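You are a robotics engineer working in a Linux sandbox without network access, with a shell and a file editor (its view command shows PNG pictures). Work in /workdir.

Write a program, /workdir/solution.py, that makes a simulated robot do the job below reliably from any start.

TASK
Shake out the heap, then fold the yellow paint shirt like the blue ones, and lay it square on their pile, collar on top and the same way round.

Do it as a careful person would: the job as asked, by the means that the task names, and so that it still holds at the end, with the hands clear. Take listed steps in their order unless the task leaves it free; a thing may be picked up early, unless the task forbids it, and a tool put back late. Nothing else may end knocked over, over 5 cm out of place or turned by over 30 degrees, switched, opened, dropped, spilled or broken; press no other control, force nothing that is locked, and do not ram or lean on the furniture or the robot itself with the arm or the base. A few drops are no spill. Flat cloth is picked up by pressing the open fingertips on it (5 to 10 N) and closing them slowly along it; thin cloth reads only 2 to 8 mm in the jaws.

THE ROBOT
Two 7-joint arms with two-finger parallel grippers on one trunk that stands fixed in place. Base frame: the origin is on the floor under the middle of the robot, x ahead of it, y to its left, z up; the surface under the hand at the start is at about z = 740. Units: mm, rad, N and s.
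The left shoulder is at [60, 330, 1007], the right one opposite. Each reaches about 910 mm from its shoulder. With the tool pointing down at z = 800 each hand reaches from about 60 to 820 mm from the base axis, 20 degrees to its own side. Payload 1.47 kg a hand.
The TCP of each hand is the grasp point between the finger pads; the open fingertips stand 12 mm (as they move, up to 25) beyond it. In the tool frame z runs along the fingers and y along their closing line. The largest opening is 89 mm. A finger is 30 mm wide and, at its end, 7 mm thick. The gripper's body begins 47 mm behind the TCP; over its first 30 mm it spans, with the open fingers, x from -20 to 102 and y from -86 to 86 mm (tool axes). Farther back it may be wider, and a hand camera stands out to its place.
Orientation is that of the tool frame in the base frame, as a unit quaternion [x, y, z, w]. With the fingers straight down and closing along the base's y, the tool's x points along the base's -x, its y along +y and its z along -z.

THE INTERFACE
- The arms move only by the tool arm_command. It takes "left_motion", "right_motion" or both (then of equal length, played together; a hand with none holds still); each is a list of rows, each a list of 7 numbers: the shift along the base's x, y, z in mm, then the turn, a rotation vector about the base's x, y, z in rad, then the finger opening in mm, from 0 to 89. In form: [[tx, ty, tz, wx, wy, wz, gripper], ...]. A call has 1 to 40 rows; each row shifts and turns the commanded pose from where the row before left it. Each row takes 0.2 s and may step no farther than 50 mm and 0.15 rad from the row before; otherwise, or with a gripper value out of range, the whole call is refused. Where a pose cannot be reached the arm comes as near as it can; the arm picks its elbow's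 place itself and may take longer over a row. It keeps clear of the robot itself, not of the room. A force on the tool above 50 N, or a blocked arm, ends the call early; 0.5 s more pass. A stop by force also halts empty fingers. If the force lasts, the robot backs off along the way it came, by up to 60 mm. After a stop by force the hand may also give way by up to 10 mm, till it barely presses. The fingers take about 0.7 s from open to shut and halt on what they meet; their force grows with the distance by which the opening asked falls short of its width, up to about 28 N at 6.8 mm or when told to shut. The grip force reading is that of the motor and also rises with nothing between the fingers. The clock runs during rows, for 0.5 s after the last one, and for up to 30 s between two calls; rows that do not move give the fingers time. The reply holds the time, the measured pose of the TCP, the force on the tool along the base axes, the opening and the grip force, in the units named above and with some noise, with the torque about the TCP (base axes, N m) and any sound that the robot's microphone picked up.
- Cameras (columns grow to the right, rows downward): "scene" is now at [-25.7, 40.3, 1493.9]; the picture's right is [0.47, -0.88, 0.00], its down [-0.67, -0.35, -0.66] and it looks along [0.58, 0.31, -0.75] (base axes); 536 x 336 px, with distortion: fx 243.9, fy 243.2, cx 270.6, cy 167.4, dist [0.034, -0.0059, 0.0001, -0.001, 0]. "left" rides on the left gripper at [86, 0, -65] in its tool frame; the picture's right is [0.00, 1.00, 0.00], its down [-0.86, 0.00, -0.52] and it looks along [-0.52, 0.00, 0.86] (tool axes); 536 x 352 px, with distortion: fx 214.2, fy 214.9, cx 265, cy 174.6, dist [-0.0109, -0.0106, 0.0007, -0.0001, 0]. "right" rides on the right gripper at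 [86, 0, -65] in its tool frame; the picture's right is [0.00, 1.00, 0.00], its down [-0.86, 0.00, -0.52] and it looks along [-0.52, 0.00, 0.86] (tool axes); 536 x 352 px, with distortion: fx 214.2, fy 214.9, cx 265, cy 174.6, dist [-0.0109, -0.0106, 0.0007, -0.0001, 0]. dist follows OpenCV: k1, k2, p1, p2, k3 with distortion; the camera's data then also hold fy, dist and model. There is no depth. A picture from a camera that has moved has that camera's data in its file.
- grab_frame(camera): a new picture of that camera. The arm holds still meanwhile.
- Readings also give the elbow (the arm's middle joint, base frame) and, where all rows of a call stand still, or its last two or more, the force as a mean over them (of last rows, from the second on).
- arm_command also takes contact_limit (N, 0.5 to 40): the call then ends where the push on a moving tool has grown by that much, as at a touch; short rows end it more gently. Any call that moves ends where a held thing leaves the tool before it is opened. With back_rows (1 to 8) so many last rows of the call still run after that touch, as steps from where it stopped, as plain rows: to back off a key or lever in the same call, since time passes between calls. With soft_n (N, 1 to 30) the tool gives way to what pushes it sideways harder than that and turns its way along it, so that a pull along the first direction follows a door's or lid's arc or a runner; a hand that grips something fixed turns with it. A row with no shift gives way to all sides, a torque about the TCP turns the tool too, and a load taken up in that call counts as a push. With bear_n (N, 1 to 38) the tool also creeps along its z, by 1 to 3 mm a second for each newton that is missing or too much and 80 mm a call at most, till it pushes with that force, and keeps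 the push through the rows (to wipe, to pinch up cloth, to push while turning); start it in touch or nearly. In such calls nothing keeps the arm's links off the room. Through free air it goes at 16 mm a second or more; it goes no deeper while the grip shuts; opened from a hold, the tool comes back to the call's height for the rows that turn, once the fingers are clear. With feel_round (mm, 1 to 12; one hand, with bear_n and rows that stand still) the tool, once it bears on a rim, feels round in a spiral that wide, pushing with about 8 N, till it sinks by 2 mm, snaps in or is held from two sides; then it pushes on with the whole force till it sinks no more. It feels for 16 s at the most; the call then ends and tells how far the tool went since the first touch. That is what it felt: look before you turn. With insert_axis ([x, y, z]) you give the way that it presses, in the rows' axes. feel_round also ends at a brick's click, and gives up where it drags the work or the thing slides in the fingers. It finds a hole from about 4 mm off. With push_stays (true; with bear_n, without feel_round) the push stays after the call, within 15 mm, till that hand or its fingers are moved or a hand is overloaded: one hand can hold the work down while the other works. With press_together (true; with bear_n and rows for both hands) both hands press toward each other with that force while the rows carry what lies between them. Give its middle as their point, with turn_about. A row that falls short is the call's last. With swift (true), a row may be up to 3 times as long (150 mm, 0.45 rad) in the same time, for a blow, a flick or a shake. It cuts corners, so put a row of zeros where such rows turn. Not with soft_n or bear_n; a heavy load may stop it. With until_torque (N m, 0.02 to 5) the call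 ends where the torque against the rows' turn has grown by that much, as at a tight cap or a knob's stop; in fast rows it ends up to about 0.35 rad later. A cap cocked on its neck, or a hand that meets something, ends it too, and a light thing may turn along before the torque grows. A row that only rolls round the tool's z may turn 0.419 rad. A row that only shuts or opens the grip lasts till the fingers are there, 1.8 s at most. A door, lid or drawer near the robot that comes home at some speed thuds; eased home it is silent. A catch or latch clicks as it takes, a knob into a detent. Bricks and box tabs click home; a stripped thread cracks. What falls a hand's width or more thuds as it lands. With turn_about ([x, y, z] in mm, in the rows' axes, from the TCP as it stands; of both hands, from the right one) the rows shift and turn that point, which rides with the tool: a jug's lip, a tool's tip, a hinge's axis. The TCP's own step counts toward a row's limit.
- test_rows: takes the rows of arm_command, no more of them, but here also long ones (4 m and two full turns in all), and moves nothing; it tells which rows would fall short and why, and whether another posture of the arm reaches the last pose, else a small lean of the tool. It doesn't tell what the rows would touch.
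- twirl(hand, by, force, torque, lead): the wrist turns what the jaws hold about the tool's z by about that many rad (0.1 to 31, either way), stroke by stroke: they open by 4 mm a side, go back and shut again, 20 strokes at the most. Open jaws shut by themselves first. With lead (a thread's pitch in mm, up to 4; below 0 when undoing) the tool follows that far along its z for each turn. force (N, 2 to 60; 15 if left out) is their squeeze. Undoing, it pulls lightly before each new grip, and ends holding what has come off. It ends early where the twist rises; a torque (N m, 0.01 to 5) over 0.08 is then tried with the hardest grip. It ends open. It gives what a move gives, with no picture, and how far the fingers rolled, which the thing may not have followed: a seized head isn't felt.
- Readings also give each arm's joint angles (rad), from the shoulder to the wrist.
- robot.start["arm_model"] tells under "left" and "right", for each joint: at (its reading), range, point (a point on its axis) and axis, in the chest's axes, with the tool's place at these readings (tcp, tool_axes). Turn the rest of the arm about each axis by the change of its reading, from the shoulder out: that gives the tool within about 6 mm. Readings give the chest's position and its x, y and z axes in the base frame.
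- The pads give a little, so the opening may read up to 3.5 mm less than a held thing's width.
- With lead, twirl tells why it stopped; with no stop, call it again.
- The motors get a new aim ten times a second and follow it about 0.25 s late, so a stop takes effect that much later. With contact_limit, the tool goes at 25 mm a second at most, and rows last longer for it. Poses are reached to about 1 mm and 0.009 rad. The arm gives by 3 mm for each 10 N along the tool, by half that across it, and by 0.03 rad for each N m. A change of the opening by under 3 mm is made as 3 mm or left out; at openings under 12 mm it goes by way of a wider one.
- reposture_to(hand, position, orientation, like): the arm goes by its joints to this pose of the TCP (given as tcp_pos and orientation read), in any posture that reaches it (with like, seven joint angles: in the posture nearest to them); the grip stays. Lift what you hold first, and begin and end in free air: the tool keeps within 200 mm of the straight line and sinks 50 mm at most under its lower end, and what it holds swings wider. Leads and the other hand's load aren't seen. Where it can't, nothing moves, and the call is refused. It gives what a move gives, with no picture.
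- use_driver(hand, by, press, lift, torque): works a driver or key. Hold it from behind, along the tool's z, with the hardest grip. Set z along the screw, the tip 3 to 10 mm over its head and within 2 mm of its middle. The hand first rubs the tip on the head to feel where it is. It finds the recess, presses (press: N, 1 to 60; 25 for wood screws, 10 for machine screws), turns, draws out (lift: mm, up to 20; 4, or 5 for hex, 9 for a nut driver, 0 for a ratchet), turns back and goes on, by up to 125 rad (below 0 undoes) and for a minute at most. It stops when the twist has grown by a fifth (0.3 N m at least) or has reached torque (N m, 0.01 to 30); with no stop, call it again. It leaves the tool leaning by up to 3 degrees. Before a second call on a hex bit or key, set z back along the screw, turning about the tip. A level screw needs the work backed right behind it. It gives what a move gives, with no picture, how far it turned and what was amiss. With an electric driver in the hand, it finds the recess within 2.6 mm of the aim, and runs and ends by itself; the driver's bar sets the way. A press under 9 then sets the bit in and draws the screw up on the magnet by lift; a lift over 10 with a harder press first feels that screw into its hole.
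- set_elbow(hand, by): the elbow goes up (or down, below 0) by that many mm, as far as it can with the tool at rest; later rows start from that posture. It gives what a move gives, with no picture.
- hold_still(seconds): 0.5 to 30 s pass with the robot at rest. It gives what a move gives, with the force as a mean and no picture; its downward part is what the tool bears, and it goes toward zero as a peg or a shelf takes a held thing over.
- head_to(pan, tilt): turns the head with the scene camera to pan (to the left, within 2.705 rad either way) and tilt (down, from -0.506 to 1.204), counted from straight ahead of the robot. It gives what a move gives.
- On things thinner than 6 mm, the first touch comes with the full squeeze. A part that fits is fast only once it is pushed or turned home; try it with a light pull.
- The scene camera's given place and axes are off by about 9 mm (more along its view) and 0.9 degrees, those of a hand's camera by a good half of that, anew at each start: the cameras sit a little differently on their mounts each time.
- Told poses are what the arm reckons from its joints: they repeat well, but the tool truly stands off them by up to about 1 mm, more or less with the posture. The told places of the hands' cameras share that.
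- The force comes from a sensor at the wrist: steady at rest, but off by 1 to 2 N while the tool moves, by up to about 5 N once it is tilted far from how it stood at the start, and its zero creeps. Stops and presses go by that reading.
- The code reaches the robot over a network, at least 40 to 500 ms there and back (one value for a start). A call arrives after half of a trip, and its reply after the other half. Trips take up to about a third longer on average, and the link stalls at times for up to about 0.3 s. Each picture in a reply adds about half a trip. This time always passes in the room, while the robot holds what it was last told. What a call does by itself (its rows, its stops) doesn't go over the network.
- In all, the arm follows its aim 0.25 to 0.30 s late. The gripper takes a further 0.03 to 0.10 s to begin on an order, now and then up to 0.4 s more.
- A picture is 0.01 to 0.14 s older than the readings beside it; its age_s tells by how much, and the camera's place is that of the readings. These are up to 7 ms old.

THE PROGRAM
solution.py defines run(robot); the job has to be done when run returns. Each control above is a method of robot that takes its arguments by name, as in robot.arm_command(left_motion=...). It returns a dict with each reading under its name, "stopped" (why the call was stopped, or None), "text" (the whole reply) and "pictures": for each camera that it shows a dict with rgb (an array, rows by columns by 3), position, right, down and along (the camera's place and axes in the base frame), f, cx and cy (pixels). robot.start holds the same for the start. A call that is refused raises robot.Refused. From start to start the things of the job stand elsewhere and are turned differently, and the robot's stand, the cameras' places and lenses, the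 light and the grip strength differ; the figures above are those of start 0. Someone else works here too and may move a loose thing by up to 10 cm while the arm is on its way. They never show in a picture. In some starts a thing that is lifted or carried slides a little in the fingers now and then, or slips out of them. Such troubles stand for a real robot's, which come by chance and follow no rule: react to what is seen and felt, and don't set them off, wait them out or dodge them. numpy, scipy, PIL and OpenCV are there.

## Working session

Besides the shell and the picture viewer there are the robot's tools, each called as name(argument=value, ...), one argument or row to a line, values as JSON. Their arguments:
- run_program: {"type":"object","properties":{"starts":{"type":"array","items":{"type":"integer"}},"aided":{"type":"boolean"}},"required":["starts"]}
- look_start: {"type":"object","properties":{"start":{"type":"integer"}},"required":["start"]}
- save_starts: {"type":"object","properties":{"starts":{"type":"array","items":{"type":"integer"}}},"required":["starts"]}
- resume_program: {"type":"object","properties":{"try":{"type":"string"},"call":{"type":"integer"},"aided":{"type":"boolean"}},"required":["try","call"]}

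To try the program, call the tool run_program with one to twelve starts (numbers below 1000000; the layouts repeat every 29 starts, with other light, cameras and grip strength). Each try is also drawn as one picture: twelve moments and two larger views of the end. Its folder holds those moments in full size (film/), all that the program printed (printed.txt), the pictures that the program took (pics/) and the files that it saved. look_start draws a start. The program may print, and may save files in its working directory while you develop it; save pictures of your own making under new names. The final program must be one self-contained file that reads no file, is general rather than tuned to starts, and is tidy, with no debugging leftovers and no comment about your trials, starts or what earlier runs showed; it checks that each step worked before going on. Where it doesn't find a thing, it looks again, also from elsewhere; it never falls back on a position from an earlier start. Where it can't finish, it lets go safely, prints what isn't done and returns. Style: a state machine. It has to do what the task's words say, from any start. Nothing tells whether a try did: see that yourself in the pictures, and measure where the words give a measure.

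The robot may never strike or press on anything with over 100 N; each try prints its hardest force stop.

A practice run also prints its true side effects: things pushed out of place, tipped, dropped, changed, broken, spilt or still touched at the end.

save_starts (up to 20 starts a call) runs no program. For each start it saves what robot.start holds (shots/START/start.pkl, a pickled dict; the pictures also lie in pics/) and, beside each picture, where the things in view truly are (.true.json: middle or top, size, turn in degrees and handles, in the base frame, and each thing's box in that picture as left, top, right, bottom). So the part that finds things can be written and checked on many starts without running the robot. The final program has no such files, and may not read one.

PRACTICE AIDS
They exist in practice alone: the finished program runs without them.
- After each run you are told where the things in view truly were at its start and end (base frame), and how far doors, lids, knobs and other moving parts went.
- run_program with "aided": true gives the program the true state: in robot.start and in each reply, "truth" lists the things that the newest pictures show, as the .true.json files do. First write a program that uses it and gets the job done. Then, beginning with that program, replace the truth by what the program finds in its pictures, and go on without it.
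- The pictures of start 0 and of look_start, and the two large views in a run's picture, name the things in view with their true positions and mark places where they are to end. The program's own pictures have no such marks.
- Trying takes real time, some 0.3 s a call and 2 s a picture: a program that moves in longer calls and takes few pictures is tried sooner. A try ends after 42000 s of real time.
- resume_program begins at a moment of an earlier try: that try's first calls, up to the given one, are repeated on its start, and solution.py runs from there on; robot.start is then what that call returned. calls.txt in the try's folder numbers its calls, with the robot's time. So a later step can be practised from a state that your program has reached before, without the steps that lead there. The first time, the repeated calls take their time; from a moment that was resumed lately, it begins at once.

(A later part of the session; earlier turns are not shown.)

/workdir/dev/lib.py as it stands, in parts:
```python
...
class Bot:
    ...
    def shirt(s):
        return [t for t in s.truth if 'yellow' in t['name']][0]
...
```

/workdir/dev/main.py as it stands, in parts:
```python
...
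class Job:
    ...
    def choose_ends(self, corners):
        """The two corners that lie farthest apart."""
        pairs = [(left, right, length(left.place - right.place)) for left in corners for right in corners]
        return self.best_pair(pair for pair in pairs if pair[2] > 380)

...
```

```bash
cd /workdir; sed -n 860,1240p dev/main.py
```

```text
        from_sleeve = {corner: min(length(corner.place - tip) for tip in tips) for corner in shirt.corners}
        no_gain = self.lays[-2:] == [self.lay_by_ends] * 2 and shirt.area < 1.1 * former_area
        self.grasps = (score > 0.4 and self.choose_ends([corner for corner in shirt.corners if from_sleeve[corner] < 90])
                       or self.lays[-1:] == [self.lay_by_ends] and self.choose_neighbours()
                       or not no_gain and self.choose_ends(shirt.corners[:7]))
        if self.grasps:
            return self.lay_by_ends
        if score > 0.35:
            shirt.corners.sort(key=from_sleeve.get)
        elif not self.lays:  # what hung lowest in the last shake is a true corner, and lies nearest to the pile
            shirt.corners.sort(key=lambda corner: corner.place[1])
        return self.shake_out

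    def lies_flat(self, misfit):
        """Whether the near side is folded in, and the hem, far side, far sleeve and collar lie as in the pattern."""
        u, v = RIM.T
        parts = (u > -70) & (v < 5), (u > 100) & (v < 225), (u > 150) & (v >= 225), (u > -60) & (v > 375)
        shares = [(misfit[part] < 20).mean() for part in parts]
        near = np.array([-self.shirt.span(self.frame, 0, level)[0] for level in (40, 130, 220, 300, 360)])
        note("shares", np.round(shares, 2), "near", np.round(near))  #DEV
        return (min(shares) > 0.7 and np.abs(near - HALF_STRIP).max() < 24 and abs(near.mean() - HALF_STRIP) < 16
                and np.ptp(near) < 32 and abs(self.frame.heading - LAID_HEADING) < rad(20))

    # -- choosing where to take hold

    def usable(self, grasps):
        return all(map(self.table.has_room, grasps)) and hands_clear(*[grasp.pose for grasp in grasps])

    def side_grasps(self, side, hem, tip):
        """Pinches for the left hand beside a sleeve's tip and for the right beside a hem corner, if both have room."""
        frame, mirror = self.frame, np.array([side, 1])
        at = {LEFT: tip + axes(frame.heading) @ ((SLEEVE_GRIP - SLEEVE_TIP) * mirror),
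              RIGHT: hem + axes(frame.heading) @ ((HEM_GRIP - HEM_CORNER) * mirror)}
        turn, ways = wrap(rad(80) - frame.heading), ((16, -side * frame.u), (22, None), (36, None))
        tilts = {LEFT: 0, RIGHT: 15 if abs(frame.heading) < rad(45) else 0}  # clear of the left forearm
        grasps = [self.table.first_with_room(
            plan_grasp(hand, self.shirt.nearest_inside(at[hand], depth + self.extra_depth),
                       frame.heading, inward, turn, tilts[hand])
            for depth, inward in ways) for hand in HANDS]
        return grasps if self.usable(grasps) else None

    def choose_far_side(self):
        return self.side_grasps(1, *self.shirt.far_corners(self.frame))

    def choose_side(self):
        """The sleeve and the hem corner of whichever side lies most like the pattern."""
        shirt, frame, choices = self.shirt, self.frame, []
        for side in (1, -1):
            hem, tip = frame.place(HEM_CORNER * [side, 1]), frame.place(SLEEVE_TIP * [side, 1])
            hem_seen, tip_seen = shirt.nearest_edge(hem), shirt.nearest_edge(tip)
            hem_off, tip_off = length(hem_seen - hem), length(tip_seen - tip)
            hem_seen = next((c.place for c in shirt.corners if length(c.place - hem) < hem_off + 25), hem_seen)
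            ends = [c for c in shirt.corners if length(c.place - tip) < 90 and side * frame.local(c.place)[0] > 180]
            if tip_off > 22 and ends:
                end = max(ends, key=lambda c: side * frame.local(c.place)[0])
                tip_seen, tip_off = end.inside(30) + 30 * side * frame.u, min(tip_off, 45)
            grasps = hem_off <= 120 and tip_off <= 50 and self.side_grasps(side, hem_seen, tip_seen)
            if grasps:
                choices.append((hem_off + 2 * tip_off + 60 * (side < 0), grasps))
        return min(choices, key=lambda choice: choice[0])[1] if choices else None

    def choose_corner(self, hand, corner, turn=0.0, least_tilt=0):
        return self.table.first_with_room(
            plan_grasp(hand, corner.inside(depth + self.extra_depth), heading_of(corner.inward), None, turn, least_tilt)
            for depth in (22, 38))

    def best_pair(self, pairs):
        """Pinches on the best of some pairs of corners, each given with a merit; sharp corners count for more."""
        choices = []
        for left, right, merit in pairs:
            turn = wrap(rad(75) - heading_of(left.place - right.place))
            grasps = [self.choose_corner(LEFT, left, turn), self.choose_corner(RIGHT, right, turn, 15 * (turn > rad(45)))]
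            if self.usable(grasps):
                choices.append((merit - 300 * (left.bluntness + right.bluntness) - 30 * abs(turn), grasps))
        return max(choices, key=lambda choice: choice[0])[1] if choices else None

    def choose_ends(self, corners):
        """The two corners that lie farthest apart."""
        pairs = [(left, right, length(left.place - right.place)) for left in corners for right in corners]
        return self.best_pair(pair for pair in pairs if pair[2] > 380)

    def choose_neighbours(self):
        """Laid by opposite corners, the shirt lies doubled: keep the right hand's corner, and take one that hung down."""
        hung = {corner: self.laid_line.local(corner.place)[0] for corner in self.shirt.corners}
        kept = [corner for corner in hung if length(corner.place - self.laid_line.origin) < 70]
        return self.best_pair((left, right, 0.3 * hung[left]) for left in hung for right in kept
                              if hung[left] > 130 and left.bluntness < 0.38)

    # -- opening the shirt

    def shake_out(self):
        """Take the shirt by a corner that lies on the free table."""
        for corner in self.shirt.corners:
            grasp = self.choose_corner(LEFT, corner)
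            if grasp:
                self.arms.pinch(grasp)
                return self.shake
        return self.pick_up

    def pick_up(self):
        """Take the shirt from wherever else it lies, such as the pile."""
        front = self.table.front
        place = np.clip(points(self.shirt.mask).mean(0), [front + 100, -150], [front + 450, 700])
        shirt = self.look_at_shirt(place, 420, PILE_HEIGHT)
        spot = shirt.nearest_inside(shirt.edge[np.argmax(shirt.edge.sum(1))], 45)
        grasp = spot[0] > front + 20 and plan_grasp(LEFT, spot, bearing(LEFT, spot))
        if not grasp:
            return self.give_up
        self.arms.pinch(grasp, feel=True)
        return self.shake

    def shake(self):
        """Lift the shirt with the left hand, shake it and draw it out along the table."""
        self.lifts, self.lays = self.lifts + 1, []
        hand = self.arms.pose[LEFT]
        tail = self.table.spot(130, 5)
        head = tail + 450 * unit(min(rad(75), self.table.steepest(tail, 450, 125)))
        high = hand.to(tail + [40, 20], 595, spin=rad(10), lean=[rad(40), 0])
        self.arms.move((hand.shifted(z=np.clip(300 - hand.height, 0, 120)), 120), *shaking([high], 2))
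        self.arms.require_hold(LEFT)
        self.arms.move((high.to(tail, 480, lean=[rad(25), 0]), 65), (high.to((tail + head) / 2, 245), 65),
                       (high.to(head, 22), 65))
        return self.assess

    def hold_up(self, pair, span, slack):
        """Lift the cloth with both hands and draw it taut between them; gives the span."""
        lifted, high = raised([self.arms.pose[hand] for hand in HANDS], 110), pair(span)
        stations = [(*lifted, 110)]
        for share in (0.25, 0.5, 0.75):
            left, right = (a.toward(b, share) for a, b in zip(lifted, high))
            apart = left.tip - right.tip
            widen = max(min(span, 300) / length(apart) - 1, 0)
            stations.append((left.shifted(*apart * widen), right, 110))
        self.arms.move(*stations, (*high, 110), (*high, 110))
        self.arms.require_hold(*HANDS)
        self.arms.move((*pair(span + slack), 6), contact_limit=2)
        self.arms.require_hold(*HANDS)
        note("span", self.arms.line_of_hands()[1], scene=True)  #DEV
        return self.arms.line_of_hands()[1] - 8

    def lay_by_ends(self):
        """Stretch the shirt between two corners, shake it and draw it down toward the robot."""
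        self.arms.pinch(*self.grasps)
        self.lifts, self.lays = self.lifts + 1, self.lays + [self.lay_by_ends]
        held, (line, span) = dict(self.arms.pose), self.arms.line_of_hands()
        end = self.table.spot(np.clip(350 - self.table.front, 40, 60), 0)
        end += np.array([-15, 25]) * (self.lays.count(self.lay_by_ends) % 2 == 0)  # a second lay goes elsewhere
        heading = min(rad(np.arange(78, 61, -2)),  # so that the right hand can reach the far hem afterwards
                      key=lambda a: max(length(Frame(end, a).place(285, 125) - SHOULDER[RIGHT][:2]), 800))

        def pair(right, height, span, rise=0.0):
            """Both hands, a span apart; a rise lifts them, and takes the left one higher and farther out."""
            left = Frame(right, heading).place(0.7 * rise, np.sqrt(max(span ** 2 - 0.85 * rise ** 2, 150 ** 2)))
            return [held[hand].to(xy, height + share * rise, held[hand].spin + heading - line)
                    for hand, xy, share in ((LEFT, left, 1.05), (RIGHT, right, 0.45))]

        def start_for(end, way):
            return end + min(265, far_limit(end[1] - 50) - end[0]) * unit(way)

        start, rise = start_for(end, heading - np.pi / 2), 0
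        span = self.hold_up(lambda d: pair(start - [50, 0] + min(240 - d / 2, 45) * unit(heading), 350, d),
                            span - 10, max(40, 540 - span))
        if span < 380:  # held by a short edge, it hangs lower and spreads wider than the hands
            end, heading, rise = np.array([end[0], self.table.spread_from + 90]), rad(90), 155
            start = start_for(end, rad(-20))
        heading = min(heading, self.table.steepest(end, span, 60))
        self.laid_line = Frame(end, heading)
        self.arms.move(*shaking(pair(start, 350, span, rise), 1), (*pair(start, 300, span, rise), 60),
                       (*pair(0.4 * start + 0.6 * end, 135, span, rise / 3), 55), (*pair(end, 18, span), 50))
        return self.assess

    def lay_by_side(self):
        """Hang the shirt by one side, lay it flat toward the robot and fold the held side in."""
        self.arms.pinch(*self.grasps)
        self.lifts, self.lays = self.lifts + 1, self.lays + [self.lay_by_side]
        held, (_, span) = dict(self.arms.pose), self.arms.line_of_hands()
        goal = Frame([max(self.table.front + 135, 385), self.table.fold_from + 12], LAID_HEADING)

        def pair(right, left, span):
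            """Each hand by its u and its height, a span apart."""
            across, up = np.subtract(left, right)
            along = np.sqrt(max(span ** 2 - across ** 2 - up ** 2, 100 ** 2))
            turn = goal.heading - self.frame.heading - (np.arctan2(across, along) if right[0] > -50 else 0)
            return [held[LEFT].to(goal.place(left[0], HEM_GRIP[1] + along), left[1], held[LEFT].spin + turn),
                    held[RIGHT].to(goal.place(right[0], HEM_GRIP[1]), right[1], held[RIGHT].spin + turn)]

        far = min(far_limit(goal.origin[1] + HEM_GRIP[1]) - goal.origin[0], 235)
        span = max(span - 10, 285)
        span = self.hold_up(lambda d: pair((far - 20, 430), (far + 60, 520), d), span, max(30, 350 - span))
        sag = SAG
        if "sags" in V: sag = V["sags"][self.lifts % len(V["sags"])]; note("sag", sag)  #DEV
        high = pair((far, 425), (far + 115, 515), span - sag)
        down = [((far - 25, 275), (far - 40, 342)), ((45, 205), (0, 268)),
                ((-55, 118), (-112, 187)), ((-111, 42), (-184, 102))]
        self.arms.move(*shaking(high, 1), (*high, 100), (*pair((far, 380), (far + 105, 470), span - sag), 50),
                       *[(*pair(*hands, span - share * sag), 55) for hands, share in zip(down, (1, 0.7, 0.3, 0))])
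        self.arms.require_hold(*HANDS)
        reach, line = {LEFT: SLEEVE_GRIP[0], RIGHT: HEM_GRIP[0]}, {LEFT: HALF_STRIP + 18, RIGHT: HALF_STRIP - 5}
        self.arms.move(*flap_stations(lambda right, left: pair(right, left, span - 8), -1, reach, line)[1:])
        return self.assess

    def smooth(self):
        """Lift the far side a little, draw it out to its length and lay it back, to open pleats across the body."""
        levels = np.array([40, 130, 220, 300])
        near = [self.shirt.span(self.frame, 0, level)[0] for level in levels]
        slope, shift = np.polyfit(levels, near, 1)
        frame = Frame(self.frame.place(shift + HALF_STRIP, 0), self.frame.heading - np.arctan(slope))
        hem = self.shirt.span(frame, 1, 25 - HALF_STRIP)[0]
        self.arms.pinch(*self.grasps)
        self.lays.append(self.smooth)
        left, right = self.arms.pose[LEFT], self.arms.pose[RIGHT]
        (left_u, _), (right_u, right_v) = frame.local([left.tip[:2], right.tip[:2]])
        right_v = np.clip(hem + HEM_GRIP[1] + 10, right_v - 35, right_v)

        def pair(span, out, height):
            along = np.sqrt(max(span ** 2 - (left_u - right_u) ** 2, 150 ** 2))
            return (left.to(frame.place(left_u + out, right_v + along), height),
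                    right.to(frame.place(right_u + out, right_v), height))

        self.arms.move((left.shifted(z=30), right.shifted(z=30), 40), (*pair(max(self.arms.line_of_hands()[1], 280), -28, 85), 24))
        self.arms.move((*pair(355, -28, 85), 6), contact_limit=2)
        span = self.arms.line_of_hands()[1] - 20
        note("span", span + 12)  #DEV
        self.arms.move((*pair(span, -6, 45), 30), (*pair(span, 6, 14), 24))
        return self.assess

    # -- folding

    def fold_far_side(self):
        """Fold the far side in, making up for half of what the near side is off."""
        frame, shirt = self.frame, self.shirt
        hem = np.array([shirt.span(frame, 0, 25)[1], shirt.span(frame, 1, 110)[0]])
        tip = frame.local(shirt.nearest_edge(frame.place(SLEEVE_TIP)))
        grip = {RIGHT: hem + HEM_GRIP - HEM_CORNER + self.extra_depth * np.array([-0.6, 0.6]),
                LEFT: tip + SLEEVE_GRIP - SLEEVE_TIP - [0.6 * self.extra_depth, 0]}
        grasps = [plan_grasp(hand, frame.place(grip[hand]), frame.heading, -frame.u) for hand in HANDS]
        if not self.usable(grasps):
            self.grasps = self.choose_side()
            return self.lay_by_side if self.grasps else self.start_over
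        self.arms.pinch(*grasps)
        held = dict(self.arms.pose)

        def pair(right, left):
            return [held[h].to(frame.place(u, grip[h][1]), height) for h, (u, height) in ((LEFT, left), (RIGHT, right))]

        line = {hand: HALF_STRIP + (HALF_STRIP + shirt.span(frame, 0, level)[0]) / 2 + allowance
                for hand, level, allowance in ((LEFT, 330, 7), (RIGHT, 30, -15))}
        self.arms.move(*flap_stations(pair, 1, {hand: grip[hand][0] for hand in HANDS}, line))
        return self.fold_in_half

    def fold_in_half(self):
        """Draw the strip toward the pile by its hem, and lay the hem over onto the collar half."""
        shirt = self.look_at_shirt(self.frame.place(0, 210), 380, 10)
        box = shirt.box(self.frame.heading)
        note("strip %.0f x %.0f bulge %.0f fill %.2f" % box[1:], np.round([shirt.span(box.frame, 0, v) for v in (30, 120, 210, 300, 370)]).tolist(), shirt=shirt)  #DEV
        if abs(box.width - 2 * HALF_STRIP) > 19 or not 395 < box.length < 440 or box.bulge > 28 or box.fill < 0.92:
            print(f"The strip is untidy: {box.width:.0f} x {box.length:.0f} mm, {box.bulge:.0f} mm sticking out.")
            return self.start_over
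        frame = self.frame = box.frame
        across, grip, fold = frame.heading - np.pi / 2, 24 + self.extra_depth / 2, NECK_POINT[1] - 5 - PARCEL[1]
        pair = hem_pair(frame, shirt.span(frame, 0, grip), grip)
        if not self.table.has_room_for(pair):
            return self.start_over
        self.arms.pinch(*pair.grasps)
        fold_at = self.table.fold_from - frame.origin[1]
        radius = fold - 5 - grip
        start = fold_at - 5 - radius
        drawing = (15, 45), (-25, 75), (start + 6, 75)
        stations = [(*pair.at(frame.place(0, v), across, height), 40) for v, height in drawing]
        stations += [(*pair.at(frame.place(-2 * t, start + radius * (1 - np.cos(t))), across,
                               8 + 0.88 * radius * np.sin(t) + 8 * t, rad(22) * np.sin(t)), 46)
                     for t in rad(np.arange(45, 181, 15))]
        self.arms.move(*stations)
        self.frame = Frame(frame.place(0, fold_at), frame.heading)
        return self.stack

    def stack(self):
        """Lift the folded shirt by the corners of its fold and lay it on the pile, which turns it face up."""
        shirt = self.look_at_shirt(self.frame.place(40, 20), 420, 14)
        pile = self.table.pile = find_pile(self.picture) or self.table.pile
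        box = shirt.box(self.frame.heading)
        note("parcel %.0f x %.0f bulge %.0f fill %.2f" % box[1:], box.frame.origin.round(), "%.0f" % np.degrees(box.frame.heading), "pile", pile.origin.round(), "%.0f" % np.degrees(pile.heading), shirt=shirt)  #DEV
        if (np.abs([box.width, box.length] - PARCEL) > [20, 24]).any() or box.bulge > 14 or box.fill < 0.88:
            print(f"The folded shirt is untidy: {box.width:.0f} x {box.length:.0f} mm, {box.bulge:.0f} mm sticking out.")
            return self.start_over
        frame = self.frame = box.frame
        across, goal = frame.heading - np.pi / 2, pile.heading + np.pi / 2
        grip = np.mean([shirt.span(frame, 1, u)[0] for u in (-70, 70)]) + 26 + self.extra_depth / 2
        sides = shirt.span(frame, 0, grip)
        pair = Pair(frame.place(np.mean(sides), grip), across, max(np.ptp(sides) / 2 - 22, 58), frame.v, 52, rad(5))
        if not self.table.has_room_for(pair):
            return self.start_over
        self.arms.pinch(*pair.grasps)
        lifted = frame.place(0, grip + 50)
        midway = (lifted + pile.origin + [0, 200]) / 2
        self.arms.move((*pair.at(frame.place(0, grip + 10), across, 60), 40), (*pair.at(lifted, across, 155, rad(22)), 40),
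                       (*pair.at(midway, (across + goal) / 2, PILE_HEIGHT + 250, rad(15)), 40))
        self.arms.require_hold(*HANDS)
        note("hanging", scene=True)  #DEV
        path = [(125, 250)] * 6 + [(118, 205), (80, 165), (14, 110), (-64, 48), (-96, 19)]  # the swing dies down first
        shift = 7 - (box.length - PARCEL[1]) / 2
        self.arms.move(*[(*pair.at(pile.place(0, v + shift), goal, PILE_HEIGHT + height), 35) for v, height in path])
        note("laid", scene=True)  #DEV
        return self.inspect

    def inspect(self):
        """Measure the shirt on the pile."""
        pile = self.table.pile
        shirt = self.look_at_shirt(pile.origin, 380, PILE_HEIGHT + 12)
        box, outline = shirt.box(pile.heading), pile.local(shirt.edge)
        edges_off = np.abs(np.r_[outline.min(0) + FOLDED / 2, outline.max(0) - FOLDED / 2]).max()
        askew = abs(np.degrees(box.frame.heading - pile.heading))
        blue_showing = area(morph(shirt.view.blue & ~shirt.mask, cv2.MORPH_OPEN, 8))
        face_up = area(shirt.ink) > 3000 and abs(box.frame.local(points(hull_of(shirt.ink)).mean(0))[0]) < 18
        note("stacked %.0f x %.0f bulge %.0f fill %.2f" % box[1:], "edges", np.r_[outline.min(0) + FOLDED / 2, outline.max(0) - FOLDED / 2].round(), "askew %.0f blue %.0f ink %.0f" % (askew, blue_showing, area(shirt.ink)), face_up, shirt=shirt, scene=True)  #DEV
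        print(f"On the pile: {box.width:.0f} x {box.length:.0f} mm, edges within {edges_off:.0f} mm, "
              f"{box.bulge:.0f} mm sticking out.")
        share = 0.72 if self.lifts <= MOST_LIFTS - 12 else 1  # keep well within the limits while another go is possible
        square = max(*np.abs([box.width, box.length] - FOLDED), edges_off) < share * EDGE_LIMIT and askew < 6
        neat = box.bulge < share * BULGE_LIMIT and box.fill > 0.89
        note("verdict", square and neat and face_up and blue_showing < 3500)  #DEV
        if V.get("again"): return self.start_over  #DEV
        if square and neat and face_up and blue_showing < 3500:
            print("Done.")
            return None
        return self.start_over

    # -- when a step fails

    def start_over(self):
        if self.arms.reading["clock"] > V.get("limit", 1e9): return self.give_up  #DEV
        return self.shake_out if self.lifts <= MOST_LIFTS - 4 else self.give_up

    def set_down(self):
        """Clear the other hand away from cloth that still hangs from one, and draw it out on the free table."""
        left, right = self.arms.pose[LEFT], self.arms.pose[RIGHT]

        def clear(hand, sideways, away):
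            opened = hand.shifted(opening=GAPE)
            self.arms.move((opened, 48), (opened, 48), (opened.shifted(y=sideways, z=30), 70), (away, 100))

        if self.arms.holds(LEFT) and left.height > 90:
            clear(right, -70, self.parking())
            self.shake()
        elif self.arms.holds(RIGHT) and right.height > 90:
            clear(left, 70, left.to(self.table.spot(260, 440), max(left.height, 300), opening=GAPE))
            start, end = self.table.spot(330, 20), self.table.spot(90, 50)
            start[0] = min(start[0], far_limit(start[1]))
            self.arms.move((right.shifted(z=max(300 - right.height, 0)), 70), (right.to(start, 400), 70),
                           (right.to(start, 260), 55), (right.to(end, 30), 55))

    def back_off(self):
        """Ease the hands up and apart, with the right wrist away from the left shoulder."""
        left, right = self.arms.pose[LEFT], self.arms.pose[RIGHT]
        tip = right.tip + [0, -12, 30]
        lean = least_lean(RIGHT, tip, right.lean * [0.7, 1], FULL_STRETCH, rad(90))
        self.arms.move((left.shifted(*20 * unit(self.arms.line_of_hands()[0]), 30),
                        Pose(RIGHT, tip, right.spin, right.opening, lean), 12), contact_limit=15)
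        return self.recover

    def recover(self):
        self.set_down()
        return self.resume

    def give_up(self):
        print("Not done: the yellow shirt does not lie neatly folded and square on the pile.")
        self.set_down()
        self.arms.move(*self.arms.letting_go())
        return None


def run(robot):
    import sys; sys.path.insert(0, "/workdir/dev"); import devlog  #DEV
    robot = devlog.attach(robot, globals())  #DEV
    Job(robot).run()
    devlog.finish()  #DEV
```

```bash
cd /workdir/dev; cat redo.py; cat devlog.py; cat strip.py
```

```text
"""What the present assess would choose on the pictures of run 016."""
from replay import *
import main as N
ims=[]; want=sys.argv[1]
for st in map(int,sys.argv[2:]):
    S,J,log=replay('016',st); prev=50000
    for e in log:
        if e.get('frame') is None: continue
        old=e['states'][0] if e['states'] else ''; last=e['lays'][-1:] 
        if last==[want] and (want=='lay_by_side' or old!='lay_by_side') and (want!='lay_by_ends' or e['lays'][-2:-1]!=[want]):
            K=N.Job.__new__(N.Job); K.table=N.Table(J.table.front); vars(K.table).update(vars(J.table)); K.table.update=lambda p:None; K.extra_depth=0; K.lifts=3; K.arms=J.arms; J.arms.reading['clock']=0
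            K.lays=[getattr(K,l) for l in e['lays']]; K.shirt=N.Shirt(e['pic']); K.picture=e['pic']; K.look_at_shirt=lambda *a:K.shirt
            end=K.table.spot(np.clip(350-K.table.front,40,60),0)+np.array([-15,25])*(e['lays'].count('lay_by_ends')%2==0)
            K.laid_line=N.Frame(end,min(N.rad(np.arange(78,61,-2)),key=lambda a:max(N.length(N.Frame(end,a).place(285,125)-N.SHOULDER['right'][:2]),800)))
            K.grasps=None; nxt=K.assess()
            if want=='lay_by_side' and nxt.__name__ in(old,) and N.area(K.shirt.ink)>400 or old=='fold_far_side': continue
            ims.append(tile(N,dict(e,k=f"{st}:{e['k']}",shirt=K.shirt,frame=K.frame,states=[nxt.__name__],grasps=[(g.pose.hand,g.pose.tip[:2]+g.sweep*23) for g in K.grasps or []])))
montage(ims,7)
import json,time,sys,traceback,pickle
import numpy as np, cv2
S={}
def which_start(st):
    import os,re
    m=re.search(r'start(\d+)',os.getcwd()); return int(m.group(1)) if m else -1
def out(*a):
    with open('detail.txt','a') as f: print(*a,file=f)
def shirt_truth(r):
    for t in r.get('truth') or []:
        if 'yellow' in t['name']: return t
def draw(G,shirt,frame=None,truth=None,crop=(150,850,-230,800)):
    im=shirt.view.rgb[:,:,::-1].copy()
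    cv2.drawContours(im,[G['contour'](shirt.mask)],-1,(0,0,255),1)
    if frame is not None: cv2.polylines(im,[np.round(G['to_cell'](frame.place(G['PATTERN']))*8).astype(np.int32)],True,(255,0,0),1,cv2.LINE_AA,3)
    if truth:
        for p in truth['own_corners']+[truth['neck']]: cv2.circle(im,tuple(np.round(G['to_cell'](p[:2])).astype(int).tolist()),2,(255,0,255),-1)
    (c0,r0),(c1,r1)=G['to_cell']([[crop[0],crop[2]],[crop[1],crop[3]]]).astype(int)
    return im[r0:r1,c0:c1][::-1,::-1].copy()
class Logged:
    def __init__(s,robot): s._r=robot; s.start=robot.start; s.Refused=robot.Refused; s.n=0; s.t0=time.time(); s.truth=shirt_truth(robot.start); s.clock=0
    def __getattr__(s,name):
        f=getattr(s._r,name)
        def call(**kw):
            r=f(**kw); s.n+=1; s.truth=shirt_truth(r) or s.truth
            if 'clock' in r:
                s.clock=r['clock']; who=[h for h in('left','right') if h+'_motion' in kw]
                out(f"[{s.n}] {sys._getframe(2).f_code.co_name} real {time.time()-s.t0:.0f} clock {r['clock']} rows {len(kw[who[0]+'_motion']) if who else 0} {(r['stopped'] or '')[:60]}")
                for h in who: out('     ',h[0],r[h+'_tcp_pos'],'F',r[h+'_wrist_force'],'w',r[h+'_width'],r[h+'_grip_force'],'q',np.round(r[h+'_joint angles'],2).tolist())
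                t=s.truth
                if t: out('      own',np.array(t['own_corners']).astype(int).tolist(),'neck',t['neck'],'open',t['lies_open'],'top',t['top_z'])
            return r
        return call
def attach(robot,G):
    r=Logged(robot); S.update(r=r,k=0,seq=[])
    try:
        import importlib,variants; importlib.reload(variants); variants.choose(which_start(robot.start),G['V'],robot)
    except ImportError: pass
    out('V',G['V'])
    def note(*a,shirt=None,frame=None,scene=False):
        if shirt is not None:
            S['k']+=1; cv2.imwrite(f"top_{S['k']:02d}.png",draw(G,shirt,frame,r.truth))
            pickle.dump(r.truth,open(f"truth_{S['k']:02d}.pkl",'wb'))
        if scene and G['V'].get('scene',1): cv2.imwrite(f"scene_{r.n:03d}.png",r.grab_frame(camera='scene')['pictures']['scene']['rgb'][:,:,::-1])
        out('##',f"<{S['k']}>" if shirt is not None else '',*a)
        if len(a)==1 and ' ' not in a[0] and a[0]!='assess': S['seq'].append(a[0])
    G['note']=note
    return r
def finish(): print(' '.join(S['seq']))
s=[l for l in open('/workdir/dev/main.py') if not l.rstrip().endswith('#DEV')]
open('/workdir/solution.py','w').write(''.join(s)); print(len(s),'lines')
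```

```bash
cd /workdir/dev; cat dry.py | head -80; echo ------; cat synth.py | head -90; echo -----; cat slip.py | head -60
```

```text
"""Dry run of single states on a kinematic stand-in, with recorded pictures."""
import sys,glob,json,time,pickle; sys.path[:0]=['/workdir/dev','/workdir']
import numpy as np
from scipy.spatial.transform import Rotation as Rot
from geo import load_pic
from kin import Arm
import solution as S
H=('left','right')
def cloud(a,q,g):
    p,R,P,A=a.fk(q); pts=[]
    for z,y,r in((17,g/2+3,9),(-10,g/2+8,15),(-40,g/2+16,18),(-62,g/2+24,18)):
        for sg in(-1,1):
            for x in(-6,6): pts.append((*(p+R@[x,sg*y,z]),r))
    for z in(-75,-105,-135):
        for y in(-22,22): pts.append((*(p+R@[0,y,z]),34))
    pts.append((*(p+R@[87,0,-66]),19)); pts.append((*(p+R@[62,0,-95]),10))
    for z in(-70,-105): pts.append((*(p+R@[-52,0,z]),20))
    for z in(-170,-210,-250): pts.append((*(p+R@[0,0,z]),46))
    for i,j,r in((3,4,50),(4,5,46),(5,6,50)):
        for t in np.linspace(0,1,5): pts.append((*(P[i]+(P[j]-P[i])*t),r))
    return np.array(pts)
def relax(a,q,h):
    t,Q,P,A=a.fk(q); J=np.vstack([np.cross(A,t-P).T/300,A.T]); n=np.linalg.svd(J)[2][-1]
    want=np.zeros(7); want[2]=(0 if h=='left' else 0.25)-q[2]; want[4]=-0.5*q[4]
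    return q+np.clip(0.4*(n@want),-.08,.08)*n
class Fake:
    class Refused(Exception): pass
    def __init__(s,start,pics):
        s.start=pickle.load(open(f'/workdir/shots/{start}/start.pkl','rb')); s.pics=pics; s.tag=''
        th=sum([json.load(open(f'/workdir/shots/{start}/pics/000_{c}.true.json'))['things'] for c in('scene','left','right')],[])
        P=max([t for t in th if 'folded' in t['name']],key=lambda t:t['centre'][2]); s.pile=S.Frame(P['centre'][:2],np.radians(P['yaw']+90))
        c=[t for t in th if 'yellow' in t['name']][0]['centre']; s.front=250+round((c[0]-525)/50)*50; s.dy=round((c[1]-420)/50)*50
        B=[t for t in th if 'basket' in t['name']]; s.basket=np.array(B[0]['centre'][:2] if B else [s.front+490,s.dy+15])
        s.a={h:Arm(s.start['arm_model'][h]) for h in H}; s.q={h:s.a[h].at.copy() for h in H}; s.clock=0; s.g={h:89 for h in H}; s.gap=1e9; s.j7={h:[9,-9] for h in H}; s.bad=[]
    def reply(s):
        r={'clock':round(s.clock,1),'stopped':None,'text':'','pictures':{}}
        for h in H:
            p,R,_,_=s.a[h].fk(s.q[h]); r[h+'_tcp_pos']=p.round(1).tolist(); r[h+'_orientation']=Rot.from_matrix(R).as_quat().tolist()
            r[h+'_wrist_force']=[0,0,0]; r[h+'_width']=max(4,s.g[h]); r[h+'_grip_force']=0; r[h+'_joint angles']=s.q[h].tolist(); r[h+'_elbow']=[0,0,1290]
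        return r
    def arm_command(s,left_motion=None,right_motion=None,**kw):
        M={h:m for h,m in zip(H,(left_motion,right_motion)) if m is not None}; n=len(list(M.values())[0]); assert n<=40 and all(len(m)==n for m in M.values())
        k=3 if kw.get('swift') else 1
        assert not(k==3 and kw.get('bear_n'))
        T={h:list(s.a[h].fk(s.q[h])[:2]) for h in M}; who=sys._getframe(2).f_code.co_name
        for i in range(n):
            for h in M:
                row=M[h][i]; assert np.linalg.norm(row[:3])<=50*k and np.linalg.norm(row[3:6])<=.15*k and 0<=row[6]<=89,row
                T[h][0]=T[h][0]+row[:3]; T[h][1]=Rot.from_rotvec(row[3:6]).as_matrix()@T[h][1]; q0=s.q[h]
                s.q[h],e,w=s.a[h].ik(relax(s.a[h],q0,h),*T[h]); s.g[h]=row[6]; P=s.a[h].fk(s.q[h])[2]
                s.j7[h]=[min(s.j7[h][0],s.q[h][6]),max(s.j7[h][1],s.q[h][6])]
                if e>3 or w>.03 or np.abs(s.q[h]-q0).max()>.4*k or P[3:,2].min()<810: s.bad.append(f"{who} {h} row{i}/{n} {T[h][0].round()} e{e:.0f} w{w:.2f} q{s.q[h].round(2)} jump{np.abs(s.q[h]-q0).max():.2f}")
            a,b=[cloud(s.a[h],s.q[h],s.g[h]) for h in H]
            for h,c in zip(H,(a,b)):
                t=c[:29]; own=(np.hypot(t[:,0]-60,t[:,1]-S.SHOULDER[h][1])-t[:,3]-75)[t[:,2]<1130]
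                if len(own) and own.min()<10: s.bad.append(f'{who} {h} near own base {own.min():.0f} row{i}/{n} q{s.q[h].round(2)}')
                low=t[16:]; low=low[low[:,2]-low[:,3]<S.TABLE+92]
                if s.basket is not None and len(low) and (np.abs(low[:,:2]-s.basket)<low[:,3:]+[155,135]).all(1).any(): s.bad.append(f'{who} {h} BASKET row{i}/{n}')
                if len(low) and (low[:,2]-low[:,3]).min()<S.TABLE+12: s.bad.append(f'{who} {h} TABLE row{i}/{n}')
                if s.pile is not None and len(low) and ((np.abs(s.pile.local(low[:,:2]))<low[:,3:]+[95,115]).all(1)&(low[:,2]-low[:,3]<S.TABLE+S.PILE_HEIGHT+6)).any(): s.bad.append(f'{who} {h} PILE row{i}/{n}')
            D=(np.linalg.norm(a[:,None,:3]-b[None,:,:3],axis=2)-a[:,None,3]-b[None,:,3]); d=D.min()
            if d<s.gap: ij=np.unravel_index(D.argmin(),D.shape); s.gap=d; s.where=f'{who}:{i}/{n}:L{ij[0]}R{ij[1]}'; s.at=[s.a[h].fk(s.q[h])[0].round() for h in H]
        s.clock+=n*.2+.8
        return s.reply()
    def grab_frame(s,camera):
        s.clock+=.35; return {'pictures':{camera:s.pics[0]}}
    def report(s,tag):
        print(tag,'clock %.0f gap %.0f(%s)'%(s.clock,s.gap,s.where),{h:np.round(s.j7[h],1).tolist() for h in H},s.at if s.gap<40 else '','bad',len(s.bad))
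        for b in s.bad[:1]+s.bad[1:][-1:]: print('      ',b)
        s.bad=[]; s.gap=1e9; s.clock=0; s.j7={h:[9,-9] for h in H}
if __name__=='__main__':
    run=sys.argv[1]
    for st in map(int,sys.argv[2:]):
        pics=[load_pic(f) for f in sorted(glob.glob(f'/workdir/runs/{run}_start{st}/pics/*left.png'))[1:]]
        F=Fake(st%29,pics[:1]); J=S.Job(F); nxt=J.survey(); nxt(); F.report(f'{st} first')
        for k,p in enumerate(pics[1:]):
            F.pics=[p]; J.lifts=1
            try:
                nxt=J.assess(); name=nxt.__name__; nxt()
            except S.Interrupted as e: name='interrupted '+str(e)
------
"""End-game dry run on drawn silhouettes, over all layouts."""
from dry import *
import cv2
class View: pass
def shirt_from(poly):
    sh=S.Shirt.__new__(S.Shirt); sh.found=True
    sh.mask=S.filled(np.round(S.to_cell(poly)).astype(np.int32)); sh.area=S.area(sh.mask); sh.ink=sh.mask&False
    sh.view=View(); sh.view.blue=sh.ink
    sh.edge=S.resample(S.from_cell(S.contour(sh.mask)[:,0]),4); sh.corners=sh.find_corners(); return sh
FLAP=np.array([(-86,0),(145,0),(159,252),(200,237),(253,318),(135,383),(57,428),(30,419),(0,416),(-30,419),(-57,428),(-89,405)])
STRIP=np.array([(-84,0),(84,0),(89,405),(57,422),(0,412),(-57,422),(-89,405)])
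PARCEL=np.array([(-86,0),(86,0),(89,200),(57,215),(0,205),(-57,215),(-89,200)])
def setup(st):
    F=Fake(st,[None]); J=S.Job(F); J.table=S.Table(F.front); J.table.pile=F.pile
    S.find_pile=lambda p: None; S.remounted=lambda p,e: p; S.find_basket_side=lambda p,f: F.basket[1]+115; S.find_woodwork_side=lambda p,f: 820+F.dy
    J.table.update(None)
    def look(xy,height,level=0):
        J.picture=J.look(xy,height); J.shirt=shirt_from(J.poly()); return J.shirt
    J.look_at_shirt=look
    return F,J
if __name__=='__main__':
    for st in map(int,sys.argv[1:]):
        F,J=setup(st); g=S.Frame([max(J.table.front+135,385),J.table.fold_from-10],np.radians(89))
        J.poly=lambda: g.place(FLAP); J.look([400,400],400); F.bad=[]; F.gap=1e9; J.shirt=shirt_from(J.poly()); J.lifts=1
        nxt=J.assess(); nxt=nxt()
        J.poly=lambda: J.frame.place(STRIP); nxt=nxt()
        J.poly=lambda: J.frame.place(PARCEL); nxt=nxt()
        J.look(J.table.pile.origin,380); F.report(f'{st} {nxt.__name__}')
-----
"""Dry run of set_down from the high poses, and far-fold room over all layouts."""
from synth import *
bad=[]
for st in range(29):
    F,J=setup(st); T=J.table
    for dx in (-25,0,20):
        for dy in (-25,0,20):
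            f=S.Frame([max(T.front+135,385)+dx,T.fold_from-8+dy],np.radians(88))
            g=[S.plan_grasp(h,f.place(p),f.heading,-f.u) for h,p in (('left',S.SLEEVE_GRIP),('right',S.HEM_GRIP))]
            if not J.usable(g): bad.append((st,dx,dy,[bool(T.has_room(x)) for x in g]))
print(bad)
for st in (14,24,9,26):
  for keep in ('left','right'):
    F,J=setup(st); T=J.table; J.look([400,400],400); y=T.fold_from+35; x=min(S.far_limit(y),620)
    L,R=J.arms.pose['left'],J.arms.pose['right']
    J.arms.move((L.to([x+80,y+280],515,spin=1.3,opening=0 if keep=='left' else 30),R.to([x,y],425,spin=1.3,opening=0 if keep=='right' else 30),100))
    F.bad=[];F.gap=1e9; J.set_down(); J.look([450,400],500); F.report(f'{st} {keep}')
```

```bash
cd /workdir/dev; python - <<'E'
import re
s=open('main.py').read()
s=s.replace("""        self.grasps = (score > 0.4 and self.choose_ends([corner for corner in shirt.corners if from_sleeve[corner] < 90])
""","""        sleeves = [corner for corner in shirt.corners if from_sleeve[corner] < 90]
        self.grasps = ((score > 0.4 or shirt.area > 90000) and self.choose_ends(sleeves)
""")
open('main.py','w').write(s)
E
time python redo.py lay_by_side 116 120 127 130 135 144 2>&1 | tail -5
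```

```text
real	1m54.838s
user	1m53.593s
sys	0m3.598s
```

View /workdir/dev/v.png

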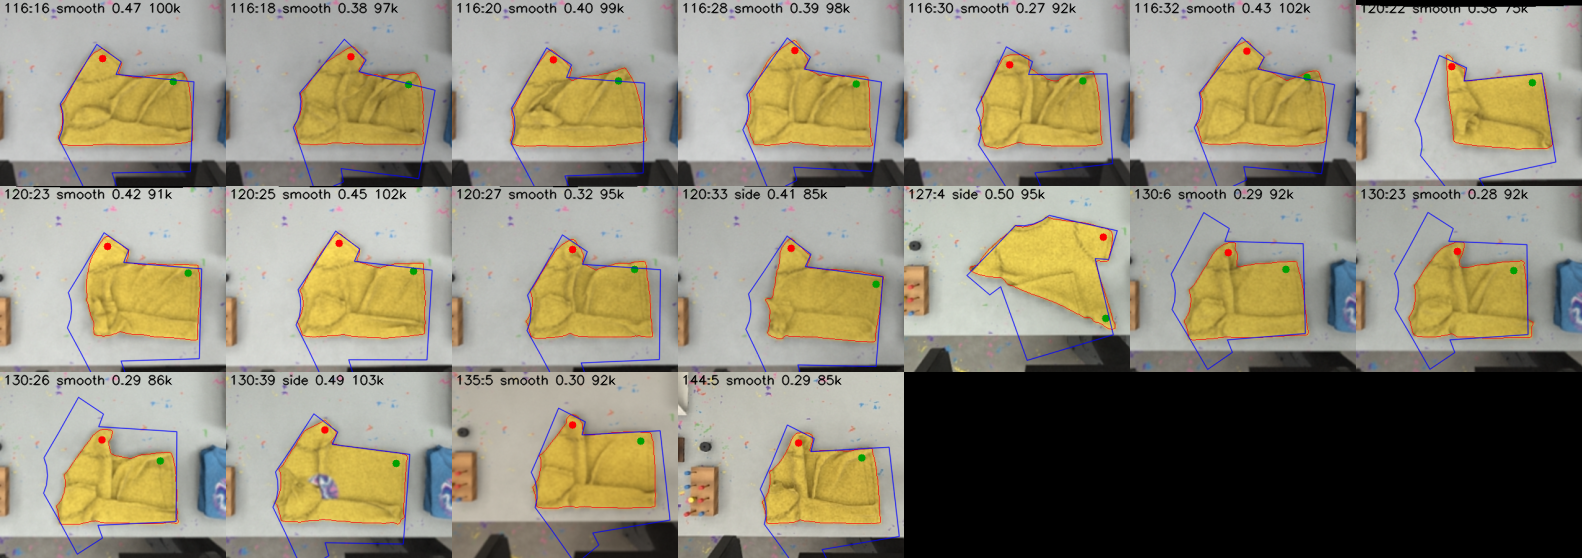

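```bash
cd /workdir/dev; cat replay.py; nproc
```

```text
"""Replays the decisions of an unaided try on its recorded pictures. usage: RUN start [from to]"""
import sys,glob,pickle,importlib; sys.path[:0]=['/workdir/dev']
import numpy as np,cv2
from scipy.spatial.transform import Rotation as Rot
from geo import load_pic
import devlog
class End(Exception): pass
class Echo:
    class Refused(Exception): pass
    def __init__(s,st,pics):
        s.start=pickle.load(open(f'/workdir/shots/{st%29}/start.pkl','rb')); s.start['pictures']['left']=pics[0]; s.pics=pics; s.k=0
        s.r={k:v for k,v in s.start.items()}; s.r.update(stopped=None,text='',left_elbow=[0,0,1290],right_elbow=[0,0,1290])
    def arm_command(s,left_motion=None,right_motion=None,**kw):
        for h,m in (('left',left_motion),('right',right_motion)):
            if m is None: continue
            p=np.array(s.r[h+'_tcp_pos'],float); R=Rot.from_quat(s.r[h+'_orientation'])
            for row in m: p=p+row[:3]; R=Rot.from_rotvec(row[3:6])*R
            s.r[h+'_tcp_pos']=p.tolist(); s.r[h+'_orientation']=R.as_quat().tolist(); s.r[h+'_width']=max(4,m[-1][6])
        return dict(s.r)
    def grab_frame(s,camera):
        s.k+=1
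        if s.k>=len(s.pics): raise End
        return {'pictures':{camera:s.pics[s.k]}}
def replay(run,st,mod='exp9'):
    S=importlib.import_module(mod)
    pics=[load_pic(f) for f in sorted(glob.glob(f'/workdir/runs/{run}_start{st}/pics/*left.png'))]
    E=Echo(st,pics); J=S.Job(E); log=[]
    def note(*a,shirt=None,frame=None,scene=False):
        if not log or log[-1]['k']!=E.k: log.append(dict(k=E.k,notes=[],states=[],grasps=[]))
        e=log[-1]
        if shirt is not None: e.update(shirt=shirt,frame=frame,pic=J.picture,lays=[l.__name__ for l in J.lays])
        if len(a)==1 and ' ' not in a[0]:
            if a[0]!='assess': e['states'].append(a[0])
        elif a[0]!='span': e['notes'].append(a)
    S.note=note; S.print=lambda *a:None; pinch=J.arms.pinch
    def p2(*g,**k): log[-1]['grasps']=[(x.pose.hand,x.pose.tip[:2]+x.sweep*23) for x in g]; return pinch(*g,**k)
    J.arms.pinch=p2
    try: J.run()
    except End: pass
    return S,J,log
def tile(S,e,sc=.62):
    sh=e['shirt']; rgb=sh.view.rgb; sh.view.rgb=rgb.copy()
    for h,xy in e['grasps']: cv2.circle(sh.view.rgb,tuple(np.round(S.to_cell(xy)).astype(int).tolist()),6,(255,0,0) if h=='left' else (0,160,0),-1)
    im=devlog.draw(vars(S),sh,e['frame'],None,crop=(180,780,120,850)); sh.view.rgb=rgb
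    im=cv2.resize(im,None,fx=sc,fy=sc,interpolation=cv2.INTER_AREA)
    t=[n[0] for n in e['notes'] if n[0].startswith('score')]
    cv2.putText(im,f"{e['k']} {' '.join(x.replace('lay_by_','') for x in e['states'][:1])} {t[0][6:10] if t else ''} {sh.area/1000:.0f}k",(3,12),0,.42,(0,0,0),1,cv2.LINE_AA); return im
def montage(ims,n):
    ims=ims+[ims[0]*0]*(-len(ims)%n); cv2.imwrite('/workdir/dev/v.png',np.vstack([np.hstack(ims[i:i+n]) for i in range(0,len(ims),n)]))
if __name__=='__main__':
    S,J,log=replay(sys.argv[1],int(sys.argv[2]),{'016':'exp9'}.get(sys.argv[1],'main'))
    a,b=(map(int,sys.argv[3:5]) if len(sys.argv)>3 else (0,99))
    ab=dict(shake_out='O',shake='',lay_by_ends='e',lay_by_side='s',fold_far_side='F',fold_in_half='',stack='H',inspect='P',start_over='!',pick_up='u',give_up='X')
    print(sys.argv[2],''.join(ab.get(x,'?') for e in log for x in e['states']))
    montage([tile(S,e) for e in log if 'shirt' in e and a<=e['k']<=b],7)
2
```

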